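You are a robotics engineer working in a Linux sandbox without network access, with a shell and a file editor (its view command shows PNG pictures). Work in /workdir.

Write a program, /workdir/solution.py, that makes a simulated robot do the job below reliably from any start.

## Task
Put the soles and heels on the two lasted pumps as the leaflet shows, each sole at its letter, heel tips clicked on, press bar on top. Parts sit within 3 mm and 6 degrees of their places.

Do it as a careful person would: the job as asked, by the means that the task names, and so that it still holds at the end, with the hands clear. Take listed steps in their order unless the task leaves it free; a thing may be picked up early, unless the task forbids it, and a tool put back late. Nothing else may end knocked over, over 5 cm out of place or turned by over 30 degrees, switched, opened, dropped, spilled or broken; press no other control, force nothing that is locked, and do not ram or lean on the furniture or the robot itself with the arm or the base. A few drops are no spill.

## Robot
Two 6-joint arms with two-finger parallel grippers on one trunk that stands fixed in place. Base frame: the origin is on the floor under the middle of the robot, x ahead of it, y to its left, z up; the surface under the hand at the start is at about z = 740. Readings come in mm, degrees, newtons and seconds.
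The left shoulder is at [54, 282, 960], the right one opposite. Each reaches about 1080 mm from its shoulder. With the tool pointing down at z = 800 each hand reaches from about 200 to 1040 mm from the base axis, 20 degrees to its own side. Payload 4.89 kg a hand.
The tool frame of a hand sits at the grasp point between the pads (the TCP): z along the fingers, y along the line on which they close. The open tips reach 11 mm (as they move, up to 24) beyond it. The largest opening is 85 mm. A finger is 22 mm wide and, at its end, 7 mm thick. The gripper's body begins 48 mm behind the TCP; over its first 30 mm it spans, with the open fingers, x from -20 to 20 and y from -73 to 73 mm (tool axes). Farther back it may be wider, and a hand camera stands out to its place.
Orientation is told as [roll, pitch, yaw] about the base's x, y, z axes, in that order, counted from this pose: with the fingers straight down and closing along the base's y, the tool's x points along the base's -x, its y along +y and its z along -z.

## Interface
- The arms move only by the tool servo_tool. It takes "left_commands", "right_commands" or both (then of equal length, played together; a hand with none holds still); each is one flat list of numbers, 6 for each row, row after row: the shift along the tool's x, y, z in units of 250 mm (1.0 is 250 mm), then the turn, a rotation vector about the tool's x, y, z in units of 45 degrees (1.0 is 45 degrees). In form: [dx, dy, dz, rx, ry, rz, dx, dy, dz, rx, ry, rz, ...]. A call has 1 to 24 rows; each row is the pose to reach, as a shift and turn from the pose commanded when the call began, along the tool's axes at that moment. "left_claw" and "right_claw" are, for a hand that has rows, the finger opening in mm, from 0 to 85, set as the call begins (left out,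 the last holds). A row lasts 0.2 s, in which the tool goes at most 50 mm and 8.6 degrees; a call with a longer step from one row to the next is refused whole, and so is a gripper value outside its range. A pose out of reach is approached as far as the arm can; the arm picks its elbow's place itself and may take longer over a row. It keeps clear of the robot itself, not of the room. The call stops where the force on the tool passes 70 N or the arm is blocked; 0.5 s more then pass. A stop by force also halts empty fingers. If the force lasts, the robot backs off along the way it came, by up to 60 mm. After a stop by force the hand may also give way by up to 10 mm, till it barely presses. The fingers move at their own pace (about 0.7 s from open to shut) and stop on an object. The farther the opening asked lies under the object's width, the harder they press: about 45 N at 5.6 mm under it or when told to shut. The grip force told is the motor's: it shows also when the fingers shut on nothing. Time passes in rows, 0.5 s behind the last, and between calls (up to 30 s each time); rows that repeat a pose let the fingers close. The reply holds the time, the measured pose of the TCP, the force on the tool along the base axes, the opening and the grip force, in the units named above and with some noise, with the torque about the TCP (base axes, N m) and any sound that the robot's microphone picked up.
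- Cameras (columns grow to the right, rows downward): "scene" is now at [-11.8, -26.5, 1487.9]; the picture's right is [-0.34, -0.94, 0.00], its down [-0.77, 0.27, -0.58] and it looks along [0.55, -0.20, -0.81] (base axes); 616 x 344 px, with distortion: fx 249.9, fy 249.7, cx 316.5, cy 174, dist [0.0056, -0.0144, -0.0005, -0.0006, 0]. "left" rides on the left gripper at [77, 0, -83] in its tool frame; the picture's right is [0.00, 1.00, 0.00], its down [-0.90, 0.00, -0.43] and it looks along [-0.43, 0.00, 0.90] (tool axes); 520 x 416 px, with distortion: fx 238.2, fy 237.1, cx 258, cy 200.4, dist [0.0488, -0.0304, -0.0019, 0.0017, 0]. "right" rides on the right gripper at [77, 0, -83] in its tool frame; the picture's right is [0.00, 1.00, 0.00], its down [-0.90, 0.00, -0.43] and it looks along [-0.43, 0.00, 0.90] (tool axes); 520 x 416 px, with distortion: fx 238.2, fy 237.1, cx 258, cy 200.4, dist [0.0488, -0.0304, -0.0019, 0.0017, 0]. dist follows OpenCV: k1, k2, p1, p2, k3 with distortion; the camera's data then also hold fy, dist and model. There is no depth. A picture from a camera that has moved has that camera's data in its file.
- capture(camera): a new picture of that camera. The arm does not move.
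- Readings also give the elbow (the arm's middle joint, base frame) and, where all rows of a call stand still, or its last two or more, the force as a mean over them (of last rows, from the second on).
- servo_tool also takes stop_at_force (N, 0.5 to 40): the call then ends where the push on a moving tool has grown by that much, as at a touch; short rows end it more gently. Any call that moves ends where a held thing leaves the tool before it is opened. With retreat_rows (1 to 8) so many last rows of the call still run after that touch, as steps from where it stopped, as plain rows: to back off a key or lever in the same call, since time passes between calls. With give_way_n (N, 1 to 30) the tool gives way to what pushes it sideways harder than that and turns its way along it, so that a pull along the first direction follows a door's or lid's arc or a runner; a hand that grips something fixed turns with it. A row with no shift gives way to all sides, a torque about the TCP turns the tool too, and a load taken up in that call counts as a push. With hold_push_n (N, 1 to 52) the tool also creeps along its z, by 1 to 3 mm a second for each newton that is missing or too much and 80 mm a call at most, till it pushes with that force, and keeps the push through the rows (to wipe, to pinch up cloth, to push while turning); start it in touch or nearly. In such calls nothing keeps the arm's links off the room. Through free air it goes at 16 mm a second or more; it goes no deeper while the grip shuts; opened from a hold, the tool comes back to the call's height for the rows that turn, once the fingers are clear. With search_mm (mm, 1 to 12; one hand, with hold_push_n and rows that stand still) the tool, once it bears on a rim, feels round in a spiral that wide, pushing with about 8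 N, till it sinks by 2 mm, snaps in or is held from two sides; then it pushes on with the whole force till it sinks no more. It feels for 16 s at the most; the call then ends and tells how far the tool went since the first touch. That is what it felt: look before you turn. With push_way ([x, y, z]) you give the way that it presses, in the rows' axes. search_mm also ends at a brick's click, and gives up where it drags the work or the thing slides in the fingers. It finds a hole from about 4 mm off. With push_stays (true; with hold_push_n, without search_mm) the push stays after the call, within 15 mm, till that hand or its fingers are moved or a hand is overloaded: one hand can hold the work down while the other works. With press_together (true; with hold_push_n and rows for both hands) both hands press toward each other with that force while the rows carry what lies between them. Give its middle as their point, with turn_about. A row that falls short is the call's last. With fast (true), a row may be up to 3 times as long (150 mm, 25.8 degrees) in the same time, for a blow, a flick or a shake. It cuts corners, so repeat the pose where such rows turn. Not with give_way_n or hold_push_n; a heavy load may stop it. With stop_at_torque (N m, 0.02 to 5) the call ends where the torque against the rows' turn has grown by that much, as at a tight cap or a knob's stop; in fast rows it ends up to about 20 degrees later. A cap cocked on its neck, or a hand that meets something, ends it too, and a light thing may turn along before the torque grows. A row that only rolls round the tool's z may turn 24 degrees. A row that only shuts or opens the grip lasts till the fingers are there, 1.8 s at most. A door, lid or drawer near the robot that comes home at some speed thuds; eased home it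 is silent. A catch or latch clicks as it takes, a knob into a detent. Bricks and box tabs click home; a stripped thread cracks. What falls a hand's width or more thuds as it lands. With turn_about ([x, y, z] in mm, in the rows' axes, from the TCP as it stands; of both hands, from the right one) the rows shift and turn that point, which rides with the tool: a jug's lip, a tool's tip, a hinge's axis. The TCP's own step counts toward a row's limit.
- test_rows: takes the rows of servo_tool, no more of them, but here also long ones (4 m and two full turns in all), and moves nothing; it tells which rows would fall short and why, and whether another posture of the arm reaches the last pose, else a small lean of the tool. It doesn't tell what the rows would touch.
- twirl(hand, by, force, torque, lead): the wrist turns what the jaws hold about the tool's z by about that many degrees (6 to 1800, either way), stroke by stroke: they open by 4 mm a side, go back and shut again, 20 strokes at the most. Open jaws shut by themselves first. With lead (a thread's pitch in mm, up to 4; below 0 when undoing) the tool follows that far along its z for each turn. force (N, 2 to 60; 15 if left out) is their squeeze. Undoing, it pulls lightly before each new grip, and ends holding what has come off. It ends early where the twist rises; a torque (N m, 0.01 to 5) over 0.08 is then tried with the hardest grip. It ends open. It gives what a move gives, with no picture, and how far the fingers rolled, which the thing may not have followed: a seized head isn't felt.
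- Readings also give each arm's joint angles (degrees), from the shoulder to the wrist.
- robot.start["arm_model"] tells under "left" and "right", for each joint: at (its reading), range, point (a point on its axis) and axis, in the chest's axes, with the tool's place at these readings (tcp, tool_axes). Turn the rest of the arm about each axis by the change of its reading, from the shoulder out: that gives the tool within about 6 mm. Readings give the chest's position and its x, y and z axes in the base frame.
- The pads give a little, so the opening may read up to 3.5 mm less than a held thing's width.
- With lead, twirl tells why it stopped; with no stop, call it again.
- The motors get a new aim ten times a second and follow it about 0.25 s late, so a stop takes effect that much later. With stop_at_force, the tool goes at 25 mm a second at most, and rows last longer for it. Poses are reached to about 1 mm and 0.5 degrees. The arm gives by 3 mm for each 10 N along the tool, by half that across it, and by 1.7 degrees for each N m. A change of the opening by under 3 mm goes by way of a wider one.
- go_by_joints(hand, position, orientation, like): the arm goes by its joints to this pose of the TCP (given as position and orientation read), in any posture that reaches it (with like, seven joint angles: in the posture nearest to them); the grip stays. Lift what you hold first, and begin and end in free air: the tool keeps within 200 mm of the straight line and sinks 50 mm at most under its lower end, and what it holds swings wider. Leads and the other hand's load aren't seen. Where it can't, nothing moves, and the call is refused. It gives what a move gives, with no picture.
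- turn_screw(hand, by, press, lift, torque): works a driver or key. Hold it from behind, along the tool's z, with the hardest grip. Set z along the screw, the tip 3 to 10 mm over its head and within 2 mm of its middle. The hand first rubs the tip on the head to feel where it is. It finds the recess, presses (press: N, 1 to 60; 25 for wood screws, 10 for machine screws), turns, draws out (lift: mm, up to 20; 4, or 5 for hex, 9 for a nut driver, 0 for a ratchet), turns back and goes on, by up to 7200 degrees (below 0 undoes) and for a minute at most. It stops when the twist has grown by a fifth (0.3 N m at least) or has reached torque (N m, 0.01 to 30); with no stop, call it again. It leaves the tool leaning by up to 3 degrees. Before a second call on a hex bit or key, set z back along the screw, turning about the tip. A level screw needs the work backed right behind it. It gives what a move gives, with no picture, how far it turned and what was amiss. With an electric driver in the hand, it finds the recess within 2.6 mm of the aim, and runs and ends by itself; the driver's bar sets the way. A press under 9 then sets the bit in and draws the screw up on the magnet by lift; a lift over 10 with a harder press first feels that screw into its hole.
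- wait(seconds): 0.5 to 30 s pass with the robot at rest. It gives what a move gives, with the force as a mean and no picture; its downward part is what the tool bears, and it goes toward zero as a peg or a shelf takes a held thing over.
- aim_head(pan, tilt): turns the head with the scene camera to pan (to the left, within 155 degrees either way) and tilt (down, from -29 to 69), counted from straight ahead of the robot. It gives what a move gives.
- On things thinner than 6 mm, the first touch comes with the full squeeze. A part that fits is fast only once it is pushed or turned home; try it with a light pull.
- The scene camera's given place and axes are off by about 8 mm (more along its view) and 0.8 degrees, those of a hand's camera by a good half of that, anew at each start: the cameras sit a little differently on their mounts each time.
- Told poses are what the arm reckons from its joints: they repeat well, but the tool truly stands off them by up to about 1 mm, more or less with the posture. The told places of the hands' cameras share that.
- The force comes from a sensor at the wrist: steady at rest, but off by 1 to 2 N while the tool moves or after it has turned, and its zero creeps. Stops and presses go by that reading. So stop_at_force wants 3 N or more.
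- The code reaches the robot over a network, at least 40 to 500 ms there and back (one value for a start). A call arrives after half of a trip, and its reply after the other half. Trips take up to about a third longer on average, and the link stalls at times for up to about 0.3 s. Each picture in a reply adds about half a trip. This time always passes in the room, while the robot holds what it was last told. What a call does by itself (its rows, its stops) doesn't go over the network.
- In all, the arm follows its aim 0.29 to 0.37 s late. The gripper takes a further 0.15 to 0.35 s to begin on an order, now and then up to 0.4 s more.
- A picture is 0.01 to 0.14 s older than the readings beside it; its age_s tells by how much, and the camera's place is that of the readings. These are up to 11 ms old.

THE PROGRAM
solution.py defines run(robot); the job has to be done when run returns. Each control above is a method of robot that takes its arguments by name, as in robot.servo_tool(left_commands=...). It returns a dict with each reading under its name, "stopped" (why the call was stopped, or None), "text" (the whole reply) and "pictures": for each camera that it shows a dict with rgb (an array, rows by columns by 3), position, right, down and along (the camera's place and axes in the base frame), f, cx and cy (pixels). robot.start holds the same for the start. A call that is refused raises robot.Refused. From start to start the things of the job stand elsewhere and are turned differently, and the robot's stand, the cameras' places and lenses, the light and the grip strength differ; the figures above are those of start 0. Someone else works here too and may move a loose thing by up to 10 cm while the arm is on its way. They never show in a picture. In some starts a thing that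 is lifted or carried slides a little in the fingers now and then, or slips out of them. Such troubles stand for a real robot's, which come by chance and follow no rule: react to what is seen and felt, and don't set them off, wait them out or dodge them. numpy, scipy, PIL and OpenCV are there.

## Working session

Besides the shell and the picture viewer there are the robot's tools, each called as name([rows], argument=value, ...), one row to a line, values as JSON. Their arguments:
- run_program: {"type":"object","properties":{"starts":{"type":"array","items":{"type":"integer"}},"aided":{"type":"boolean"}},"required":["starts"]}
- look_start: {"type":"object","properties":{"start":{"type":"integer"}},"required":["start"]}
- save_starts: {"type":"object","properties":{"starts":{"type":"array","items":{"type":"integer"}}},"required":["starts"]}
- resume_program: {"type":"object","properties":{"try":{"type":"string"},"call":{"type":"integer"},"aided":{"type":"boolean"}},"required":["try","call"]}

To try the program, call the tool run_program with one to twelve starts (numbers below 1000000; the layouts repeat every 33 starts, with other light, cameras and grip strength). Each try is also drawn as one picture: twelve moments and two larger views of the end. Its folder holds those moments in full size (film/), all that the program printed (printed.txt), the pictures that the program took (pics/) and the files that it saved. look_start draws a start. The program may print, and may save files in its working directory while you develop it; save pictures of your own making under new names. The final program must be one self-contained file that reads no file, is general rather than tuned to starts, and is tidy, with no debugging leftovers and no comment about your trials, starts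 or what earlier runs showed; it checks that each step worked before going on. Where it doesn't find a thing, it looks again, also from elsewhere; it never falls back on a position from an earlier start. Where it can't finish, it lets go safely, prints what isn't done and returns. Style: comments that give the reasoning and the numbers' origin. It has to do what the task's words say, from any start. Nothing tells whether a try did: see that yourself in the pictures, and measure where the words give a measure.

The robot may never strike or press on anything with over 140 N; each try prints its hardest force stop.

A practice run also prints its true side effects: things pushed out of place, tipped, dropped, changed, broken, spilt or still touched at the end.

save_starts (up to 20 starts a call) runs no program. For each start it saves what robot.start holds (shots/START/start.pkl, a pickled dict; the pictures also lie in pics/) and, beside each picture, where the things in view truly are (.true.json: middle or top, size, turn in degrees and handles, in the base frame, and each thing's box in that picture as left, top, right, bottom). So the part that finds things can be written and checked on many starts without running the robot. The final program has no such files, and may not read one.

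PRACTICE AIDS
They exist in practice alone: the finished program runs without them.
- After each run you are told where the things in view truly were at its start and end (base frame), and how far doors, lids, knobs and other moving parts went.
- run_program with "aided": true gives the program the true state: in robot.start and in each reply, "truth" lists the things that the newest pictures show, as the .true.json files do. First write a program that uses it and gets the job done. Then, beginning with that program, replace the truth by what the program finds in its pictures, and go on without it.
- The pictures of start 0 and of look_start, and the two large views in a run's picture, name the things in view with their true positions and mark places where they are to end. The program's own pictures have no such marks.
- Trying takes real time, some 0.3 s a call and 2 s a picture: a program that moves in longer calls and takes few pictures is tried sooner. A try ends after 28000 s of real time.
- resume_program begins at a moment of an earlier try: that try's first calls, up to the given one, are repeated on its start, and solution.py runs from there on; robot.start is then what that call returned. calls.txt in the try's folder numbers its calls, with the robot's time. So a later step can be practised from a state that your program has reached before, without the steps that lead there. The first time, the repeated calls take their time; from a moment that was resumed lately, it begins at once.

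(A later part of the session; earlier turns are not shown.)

```bash
cd /workdir; ls; ls src dev | head -120; diff -r dev/src_046 src | head -200; cat build.sh
```

```text
__pycache__
build.sh
dev
pics
runs
shots
solution.py
src
start0
dev:
a.png
a325.png
a331.png
accept.py
b.png
ba.py
bad_fallen.pkl
bad_moved.pkl
bad_tumble.pkl
bad_tumble2.pkl
cam.py
clean_027.py
clean_038.py
clean_046.py
col.pkl
collect.py
data.py
drops.py
ds.py
ed.py
ev.py
ev_015.pkl
ev_017_start40.pkl
ev_017_start45.pkl
ev_017_start47.pkl
ev_017_start53.pkl
ev_017_start54.pkl
ev_017_start65.pkl
f1.py
f2.py
f3.py
f4.py
f5.py
fake.py
flip.py
flip2.py
flip3.py
flip4.py
flip5.py
flip6.py
fuzz.py
fz2.py
fz3.py
fz4.py
g1.py
g2.py
g3.py
g4.py
g5.py
g6.py
g7.py
g8.py
g9.py
good_017.py
good_023.py
good_026.py
gt.pkl
h1.py
h2.py
h3.py
h4.py
h5.py
heard.py
jig0.pkl
l1.py
l2.py
l3.py
l4.py
l5.py
leaning.pkl
left28.pkl
left28b.pkl
lg.sh
lib0.py
lst.py
m1.py
m2.py
m3.py
m4.py
m5.py
m6.py
m7.py
m8.py
m9.py
merits.py
mkres.py
parts28.pkl
parts28b.pkl
plan.py
r0.png
rec.py
replay.py
res.py
s0.png
s1.png
s2.png
shapefit.py
shapefitb.py
sheet.py
sheet_f1.png
sheet_f2.png
sheet_f3_0.png
sheet_f3_1.png
sheet_f4.png
sheet_f5.png
sheet_g2.png
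sheet_g3.png
sheet_g6.png
show.py
sights.py
sol.py
sol_old.py
src_028
src_035
src_036b
src_038
src_042
src_046
st_020_start110_572.pkl
diff -r dev/src_046/c_work.py src/c_work.py
5a6
> OVER_RESTS = BENCH + 60    # the boards' highest rests are 50 mm; what lies higher is on the shoes
diff -r dev/src_046/e_scan.py src/e_scan.py
15c15
<         self.masks = [picture.past_shoes(place.jig, place.jig_pose) if floor == BENCH else picture.free
---
>         self.masks = [picture.past_shoes(place.jig, place.jig_pose) if floor < OVER_RESTS else picture.free
70c70
<     def sweep(self, kind):
---
>     def sweep(self, kind, rests):
88c88
<         for rest, lowest in itertools.product(kind.rests, (0,) if kind.colour == "board" else (0, 7, 14)):
---
>         for rest, lowest in itertools.product(rests, (0,) if kind.colour == "board" else (0, 7, 14)):
140,141c140,146
<     def candidates(self, kind, places=4):
<         return sorted((thing for guise in kind.guises for thing in self.sightings(guise, places)),
---
>     def candidates(self, kind, places=4, fallen=False):
>         """Sightings in all guises, the best first. A small part that has fallen may also lean, to any side."""
>         tilts = [turn([x, y, 0]) for x, y in np.r_[circle(0, 0, 35, 7), circle(0, 0, 60, 11)]]
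>         searches = [(guise, guise.rests) for guise in kind.guises]
>         if fallen and kind.radius < 40 and self.floor == BENCH:
>             searches += [(guise, tilts @ guise.rests[0]) for guise in kind.guises]
>         return sorted((thing for guise, rests in searches for thing in self.sightings(guise, rests, places)),
144c149
<     def sightings(self, kind, places):
---
>     def sightings(self, kind, rests, places):
147c152
<         for score, pose in self.sweep(kind):
---
>         for score, pose in self.sweep(kind, rests):
diff -r dev/src_046/h_look.py src/h_look.py
42c42
<     def take_stock(self, scans, least=0.35):
---
>     def take_stock(self, scans, least, fallen):
47c47
<         for new in (thing for scan in scans for kind in wanted for thing in scan.candidates(kind)):
---
>         for new in (thing for scan in scans for kind in wanted for thing in scan.candidates(kind, fallen=fallen)):
55a56,59
>     def scans(self, pictures, area, heights):
>         """Scans from these heights over the bench; each finds what lies up to 20 mm higher."""
>         return (Scan(self, pictures, *area, STOCK, BENCH + height) for height in heights)
> 
59c63,64
<         scatter = 50 if self.things else 0
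---
>         again = bool(self.things)  # then a part is missing, and may have fallen on top of something
>         scatter = 50 if again else 0
66,67c71,72
<         scan = Scan(self, pictures, self.jig_pose[:2, 3] - [390, 490], self.jig_pose[:2, 3] + [420, 640],
<                     [*STOCK, *BOARDS.values()])
---
>         area = self.jig_pose[:2, 3] + [[-390, -490], [420, 640]]
>         scan = Scan(self, pictures, *area, [*STOCK, *BOARDS.values()])
74c79
<         self.take_stock([scan])
---
>         self.take_stock(itertools.chain([scan], self.scans(pictures, area, (21, 42) * again)), 0.35, again)
86c91
<         scans = []
---
>         on_jig = []
90,91c95
<             scans = [Scan(self, higher, middle - 220, middle + 220, STOCK, BENCH + SEAT + height)
<                      for height in (-24, -3, 18, 39)]
---
>             on_jig = self.scans(higher, (middle - 220, middle + 220), SEAT + np.array([-24, -3, 18, 39]))
95c99,100
<         self.take_stock([Scan(self, pictures, point - 250, point + 250, STOCK)] + scans, 0.5)
---
>         on_bench = self.scans(pictures, (point - 250, point + 250), (0, 21, 42))
>         self.take_stock(itertools.chain(on_bench, on_jig), 0.5, True)
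99c104
<         return thing.centre[2] > BENCH + 60  # the boards' highest rests are 50 mm
---
>         return thing.centre[2] > OVER_RESTS
104c109
<         floor = thing.low[2] - 3 if self.on_shoes(thing) else BENCH
---
>         floor = thing.low[2] - 3 if self.on_shoes(thing) or thing.low[2] > BENCH + 20 else BENCH
#!/bin/bash
# usage: build.sh [extra files]  -> solution.py
cd /workdir
cat src/*.py "$@" > solution.py
cat src/*.py > dev/sol.py
```

```bash
cd /workdir; wc -l src/*
```

```text
    89 src/a_base.py
    94 src/b_shapes.py
   254 src/c_work.py
   354 src/d_vision.py
   185 src/e_scan.py
   131 src/f_arm.py
   179 src/g_world.py
   171 src/h_look.py
   313 src/i_grip.py
   177 src/j_handle.py
   249 src/k_job.py
  2196 total
```

```bash
cd /workdir; cat src/a_base.py src/c_work.py
```

```text
"""Fit soles and heels to two lasted pumps, in the leaflet's order.

Every part is a known rigid shape. Its pose comes from fitting that shape's edges to pictures of
the hand cameras: where it lies, again in the fingers just before it goes on, and once more when it
is on. Units are mm, degrees and newtons; a pose is a 4 x 4 matrix.
"""
import collections
import contextlib
import copy
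import functools
import itertools

import cv2
import numpy as np
from scipy import ndimage
from scipy.spatial.transform import Rotation

# ------------------------------------------------------------------------------------------------
# Poses
# ------------------------------------------------------------------------------------------------

UP = np.array([0.0, 0.0, 1.0])


def unit(v):
    v = np.asarray(v, float)
    return v / np.maximum(np.linalg.norm(v, axis=-1, keepdims=True), 1e-9)


def thinned(items, count):
    return items[np.linspace(0, len(items), min(count, len(items)), endpoint=False).astype(int)]


def shift(x, y=None, z=None):
    pose = np.eye(4)
    pose[:3, 3] = x if y is None else (x, y, z)
    return pose


def turn(vector, about=(0.0, 0.0, 0.0)):
    """The turn by a rotation vector (degrees) about a point."""
    pose = np.eye(4)
    pose[:3, :3] = cv2.Rodrigues(np.radians(np.asarray(vector, float)))[0]
    pose[:3, 3] = about - pose[:3, :3] @ about
    return pose


def flat(position, heading):
    return shift(position) @ turn([0, 0, heading])


def inverse(pose):
    out = np.eye(4)
    out[:3, :3] = pose[:3, :3].T
    out[:3, 3] = -pose[:3, 3] @ pose[:3, :3]
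    return out


def apply(pose, points):
    return np.asarray(points, float) @ pose[:3, :3].T + pose[:3, 3]


def apply_each(poses, points):
    return points @ np.ascontiguousarray(poses[:, :3, :3].swapaxes(1, 2)) + poses[:, None, :3, 3]


def rotation_vector(pose):
    return Rotation.from_matrix(pose[:3, :3]).as_rotvec(degrees=True)


def angle(a, b):
    return float(np.degrees(np.arccos(np.clip(unit(a) @ unit(b), -1, 1))))


def heading_of(pose):
    return float(np.degrees(np.arctan2(pose[1, 0], pose[0, 0])))


def swing(a, b):
    """The rotation vector of the shortest turn that takes direction a to direction b."""
    return unit(np.cross(a, b)) * angle(a, b)


def gap(a, b, point=(0.0, 0.0, 0.0)):
    """How far two poses are apart: mm at a point that rides with them, and degrees."""
    return (float(np.linalg.norm(apply(a, point) - apply(b, point))),
            float(np.linalg.norm(rotation_vector(inverse(a) @ b))))


# ------------------------------------------------------------------------------------------------
# The work. A shoe's frame lies on its heel seat midway between the two pins, x toward the toe.
# ------------------------------------------------------------------------------------------------

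BENCH = 740.0
OVER_RESTS = BENCH + 60    # the boards' highest rests are 50 mm; what lies higher is on the shoes
SEAT = 95.0                # heel seat over the bench
SHOE_Y = 56.0              # each shoe's pins, from the jig's middle; +y is the one lettered L
PINS, PIN_TOP = (-12.0, 12.0), 41.0
POCKET = np.array([163.2, 6.3])   # middle of the cork's and the pad's pocket on the left shoe
POST_Y, POST_TOP = 116.0, 70.0
RISE = 36.0                # forepart over the heel seat
RECESS = 3.0               # depth of the shank's groove and the cork's pocket
STEEL, LEATHER = 2.0, 3.0  # thickness of shank and outsole
FORESOLE = 2.0             # the outsole's raised forepart, with the pad's pocket in it


def arch(x):
    """Height of the shoe's bottom along its length; shank and outsole follow it."""
    t = np.clip((np.asarray(x) - 26.3) / 109.2, 0, 1)
    return RISE * t * t * (3 - 2 * t)


def heel_outline(back, front, half):
    a = np.linspace(0, np.pi / 2, 13)
    round_end = np.c_[back + 1.03 * half * (1 - np.cos(a) ** 0.87), half * np.sin(a) ** 0.87]
    return mirrored(np.vstack([round_end, [front, half]]))


def pad_outline(play=0.0):
    return mirrored([[-23 - play, 14 + 0.5 * play], [-15 - 0.3 * play, 20.4 + play],
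                     [4 + 0.3 * play, 17.4 + play], [23 + play, 8 + 0.65 * play]])


def shank_outline():
    a = np.linspace(0, np.pi / 2, 5)
    return mirrored(np.vstack([np.c_[-15.2 - 5.6 * np.cos(a), 7 * np.sin(a)],
                               np.c_[116.2 + 5.3 * np.cos(a), 7 * np.sin(a)][::-1]]))


SOLE_X = np.array([-27.5, -24, -19, -13, -5, 5, 16, 28, 42, 56, 68, 80, 90, 100, 112, 124, 134, 144,
                   156, 168, 180, 200, 218.8])
SOLE_INNER = np.array([9.4, 15.9, 20.6, 23.5, 25.8, 27.1, 26.4, 24.3, 22.4, 21.8, 19.9, 18.4, 18.3, 21.2,
                       25.7, 27.9, 29.7, 29.9, 28.1, 25.5, 20.5, 11.3, 2.8])
SOLE_OUTER = np.array([9.4, 15.9, 20.6, 23.5, 25.8, 27.1, 26.4, 24.3, 22.4, 21.6, 22.5, 23.9, 26.1, 30.8,
                       37.0, 40.6, 42.9, 43.0, 40.4, 36.3, 29.2, 15.2, 1.5])


def sole_outline(side):
    left, right = (SOLE_OUTER, SOLE_INNER)[::side]
    return np.vstack([[[-29.4, 0]], np.c_[SOLE_X, -right], np.c_[SOLE_X, left][::-1]])


def hole_rims(top, places=PINS, radius=2.83):
    return [Slab(circle(x, 0, radius), 0 if top else -4, top).edges(hollow=True)[0] for x in places]


class Kind:
    """A kind of thing: its solids, the edges that show in pictures, and its colour.

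    `marks` are edges within the outline, such as holes, which tell one end from the other.
    `rests` are the rolls and pitches (toe down) at which the search for it begins; the first is
    how it lies on the bare bench. Where it looks different once it has fallen over, it has further `guises`.
    """

    def __init__(self, name, colour, slabs, marks=(), rests=((0, 0),), spacing=2.5):
        self.name, self.colour, self.slabs = name, colour, slabs
        self.rests = [turn([0, pitch, 0]) @ turn([roll, 0, 0]) for roll, pitch in rests]
        self.guises = [self]
        body = self.body = slabs[0]
        self.rim, under = body.edges(spacing)
        self.marks = np.vstack([self.rim[:0], *marks])
        self.edges = np.vstack([self.rim, under, self.marks])
        self.centre = (body.low + body.high) / 2
        self.radius = float(np.max(body.high - body.low)) / 2
        self.face = body.face_points(max(np.sqrt(cv2.contourArea(np.float32(body.outline)) / 70), 4), 2.5)
        self.skin = np.vstack([self.rim[::2, 0], under[::2, 0]])


def on_edge(shank, side):
    """A shank on edge mirrors the bench in its faces; all that shows is its upper edge, a bright line."""
    guise = copy.copy(shank)
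    guise.colour, guise.rests, guise.marks = "line", [turn([90 * side, 0, 0])], shank.marks[:0]
    upper = shank.edges[side * shank.edges[:, 0, 1] > 5]
    guise.face = (upper[:, 0] + upper[:, 4] / 2)[:len(upper) // 2]
    upper[:, 0] += 0.5 * upper[:, 2]  # blur widens so thin a line
    upper[:, 4] *= 10
    guise.rim = guise.edges = upper
    return guise


def rolled(kind, roll):
    """The guise of a part that has fallen on its side or on its back."""
    guise = copy.copy(kind)
    guise.rests = [turn([roll, 0, 0]) @ rest for rest in kind.rests]
    if roll == 180:
        count = len(kind.rim)
        guise.rim, guise.marks = kind.edges[count:2 * count], np.vstack(hole_rims(0)) * [1, -1, -1]
        guise.edges = np.vstack([kind.edges[:2 * count], guise.marks])
        guise.face = np.c_[kind.face[:, :2], kind.body.bottom(kind.face[:, 0])]
    return guise


def outsole(name, side):
    body = Slab(sole_outline(side), arch, lambda x: arch(x) + LEATHER + FORESOLE * (x > 134))
    pocket = Slab(pad_outline(1.6) + POCKET * [1, side], RISE + LEATHER, RISE + LEATHER + FORESOLE)
    return Kind(name, "leather", [body], hole_rims(LEATHER) + [pocket.edges(4, hollow=True)[0]],
                ((0, 12.5), (0, 7), (0, 0), (30, 8), (-30, 8), (52, 4), (-52, 4)), 4)


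def heel_part(name, colour, foot, head, height, pierced=True):
    return Kind(name, colour, [Slab(heel_outline(*foot), 0, height, heel_outline(*head))],
                hole_rims(height) if pierced else ())


def parts_board(side):
    """The board with its rests for the outsole and the shank, and the pedestals of the thin parts."""
    rests = [(-116, -76, -97, -65, 14), (44, 68, -105, -57, 49), (-144, -104, -2, 8, 14), (-9, -4, -11, 17, 50),
             (38, 62, -7, 13, 14), (116, 140, -7, 13, 14), (-56, -28, 69, 93, 14), (114, 140, 69, 93, 14)]
    slabs = [Slab(rectangle(x0, x1, *sorted((side * y0, side * y1))), 0, top) for x0, x1, y0, y1, top in rests]
    return Kind("parts board", "board", [Slab(rectangle(-162, 162, -122, 122), 0, 6)] + slabs,
                [slab.edges(5)[0] for slab in slabs[:4]], spacing=10)


SHANK = Kind("steel shank", "steel", [Slab(shank_outline(), arch, lambda x: arch(x) + STEEL)],
             hole_rims(STEEL), ((0, 20.5), (0, 13), (0, 0)))
CORK = Kind("cork filler", "cork", [Slab(pad_outline(), 0, 3)])
PAD = Kind("grip pad", "black", [Slab(pad_outline(), 0, 5)])
SOLES = {1: outsole("left outsole", 1), -1: outsole("right outsole", -1)}
BLOCK = heel_part("heel block", "maroon", (-28.1, 27.1, 25.5), (-25.6, 24.7, 23.0), 16)
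TRIM = heel_part("heel trim", "brass", (-25.42, 24.72, 22.92), (-25.05, 24.35, 22.55), 4)
LIFT = heel_part("heel lift", "pine", (-24.9, 24.4, 22.5), (-23.7, 23.1, 21.3), 12)
TIP = heel_part("heel tip", "black", (-23.6, 23.1, 21.1), (-23.2, 22.7, 20.7), 8, pierced=False)
KNOB = Slab(circle(0, 0, 11.5, 20), 10, 35)
BAR = Kind("press bar", "yellow", [Slab(rectangle(-130, 130, -12, 12), 0, 10), KNOB],
           hole_rims(10, (-POST_Y, POST_Y), 4.6) + [KNOB.edges(3)[0]], spacing=4)
BOARDS = {side: parts_board(side) for side in (1, -1)}
PLATE = Kind("jig plate", "blue", [Slab(rectangle(-62.2, 211.3, -128, 128), -SEAT, 8 - SEAT)]
             + [Slab(circle(x, y, 8), -SEAT, 14 - SEAT) for x in (-45, 195) for y in (-112, 112)], spacing=8)

SHANK.guises += [on_edge(SHANK, 1), on_edge(SHANK, -1)]
BAR.guises += [rolled(BAR, 90)]
for two_sided in (SHANK, *SOLES.values(), BLOCK, LIFT, TIP):
    two_sided.guises.append(rolled(two_sided, 180))
THIN = (CORK, PAD, TRIM)  # to the search, these are the same either way up

STOCK = {SHANK: 2, CORK: 2, SOLES[1]: 1, SOLES[-1]: 1, PAD: 2, BLOCK: 2, TRIM: 2, LIFT: 2, TIP: 2, BAR: 1}


class Step:
    """A part and its place in the jig's frame. `entry` is how high over it the part meets its guides."""

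    def __init__(self, kind, side, height):
        self.kind, self.side = kind, side
        self.pinned = kind not in (CORK, PAD)
        self.recess = {SHANK: RECESS, CORK: RECESS, PAD: FORESOLE}.get(kind, 0)
        x, y = POCKET if kind in (CORK, PAD, BAR) else (0, 0)
        self.places = [flat([x, side * (SHOE_Y + y), height], a) for a in ((90, -90) if kind is BAR else (0,))]
        self.entry = POST_TOP - height if kind is BAR else PIN_TOP - height if self.pinned else self.recess
        self.clear = self.entry + 30
        self.name = kind.name + {1: " on pump L", -1: " on pump R", 0: ""}[side]
        self.thing = self.goal = None  # once it has been put on
        self.moves = 0  # how often a part has first had to be moved or turned over


def leaflet():
    """The steps in the leaflet's order, with each part's height over the heel seat."""
    layers = [(SHANK, -RECESS), (CORK, RISE - RECESS), (None, 0), (PAD, RISE + LEATHER),
              (BLOCK, LEATHER), (TRIM, LEATHER + 16), (LIFT, LEATHER + 20), (TIP, LEATHER + 32)]
    return ([Step(kind or SOLES[side], side, height) for kind, height in layers for side in (1, -1)]
            + [Step(BAR, 0, RISE + LEATHER + 5)])


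SURE = 0.65  # seen from near, a shape gets a merit of under 0.6 on the wrong thing, about 0.9 on the right one


class Thing:
    def __init__(self, kind, pose, merit=1.0):
        self.kind, self.guise, self.pose, self.merit, self.fitted = kind.guises[0], kind, pose, merit, False
        self.centre = apply(pose, kind.centre)
        self.on_back = None  # whether a thin part lies the wrong way up, once that is known
        corners = apply(pose, [c for slab in kind.slabs for c in itertools.product(*zip(slab.low, slab.high))])
        self.low, self.high = corners.min(0), corners.max(0)

    def encloses(self, points, margin):
        return np.all((points > self.low - margin) & (points < self.high + margin), -1)

    def overlaps(self, other):
        """Whether the two can only be sightings of one and the same thing."""
        small, large = sorted((self, other), key=lambda thing: thing.kind.radius)
        stacked = abs(self.centre[2] - other.centre[2]) > self.kind.centre[2] + other.kind.centre[2] - 2
        if (small.kind.radius < 0.6 * large.kind.radius and small.merit > SURE
                or stacked and self.kind is not other.kind and min(self.merit, other.merit) > SURE):
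            return False  # one lies on the other
        return max(np.mean(a.distance(apply(b.pose, b.kind.face)) < (9 if a.kind is b.kind else 3))
                   for a, b in ((self, other), (other, self))) > 0.6

    def distance(self, points, reach=30):
        local = apply(inverse(self.pose), points)
        first, last = local.min(0) - reach, local.max(0) + reach
        return np.min([slab.distance(local) for slab in self.kind.slabs
                       if slab is self.kind.body or np.all(slab.low < last) and np.all(slab.high > first)], 0)


class Jig:
    """The plate with the two pumps, and the corner of the room that it is bolted into.

    Its frame lies midway between the two shoes' frames.
    """
    centre = np.array([75.0, 0.0, 0.0])

    def __init__(self):
        def last(x):
            return np.interp(x, [-29, 0, 50, 80, 110, 140, 170, 200, 219], [-55, -66, -65, -50, -28, -10, 2, 18, 30])

        self.shoes, self.rods, hollows = [], [], []
        for side in (1, -1):
            y = side * SHOE_Y
            self.shoes.append(Slab(sole_outline(side) * [1, 1.015] + [0, y], last, arch))
            hollows += [Slab(pad_outline(1.6) + POCKET * [1, side] + [0, y], RISE - RECESS, RISE),
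                        Slab(rectangle(-22.7, 134.8, y - 9, y + 9), lambda x: arch(x) - RECESS, arch)]
            self.rods += [(x, y, 2.5, PIN_TOP) for x in PINS] + [(POCKET[0], side * POST_Y, 4, POST_TOP)]
            self.rods += [(16, y, 14, -50), (156, side * 62, 10, 0)]  # the lasts' stands
        self.edges = np.vstack([rim for hollow in hollows for rim in hollow.edges(3.5, hollow=True)]
                               + [shoe.edges(8)[0] for shoe in self.shoes] + [PLATE.edges])
        self.pale = np.vstack([hollow.face_points(11, 2) for hollow in hollows])
        bottoms = np.vstack([shoe.face_points(11, 2) for shoe in self.shoes])
        self.maroon = bottoms[np.all([hollow.across(bottoms) > 2 for hollow in hollows], 0)]
        self.corner = np.array([-130.0, -200.0, -100.0])
        section = np.moveaxis(np.mgrid[0:1, 0:200, 0:125], 0, -1)[0] * 2.0 + self.corner
        self.field = np.array([np.float32(self.exact_distance(section + [2 * i, 0, 0])) for i in range(210)])

    def exact_distance(self, p):
        return np.min([shoe.distance(p) for shoe in self.shoes]
                      + [join_distances(np.hypot(p[..., 0] - x, p[..., 1] - y) - radius, p[..., 2] - top)
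                         for x, y, radius, top in self.rods], 0)

    def distance(self, p):
        """Distance from the shoes, pins and posts, out of a table of 2 mm cells."""
        cell = (p - self.corner) / 2
        kept = np.clip(cell, 0, np.array(self.field.shape) - 1)
        return (ndimage.map_coordinates(self.field, np.moveaxis(kept, -1, 0), order=1)
                + np.abs(cell - kept).max(-1) * 1.5)

    @staticmethod
    def room_distance(p):
        """Distance from the right wall, the back wall and the leaflet, which leans back on a ledge."""
        x, y, z = p[..., 0], p[..., 1], p[..., 2]
        slope = 0.893 * (252 - x) + 0.451 * (z - 35)
        front = np.maximum(slope, join_distances(250 - x, 20 - z))
        leaflet = join_distances(front, np.abs(y) - 225)
        return np.minimum(np.minimum(y + 480.5, 412.5 - x), leaflet)
```

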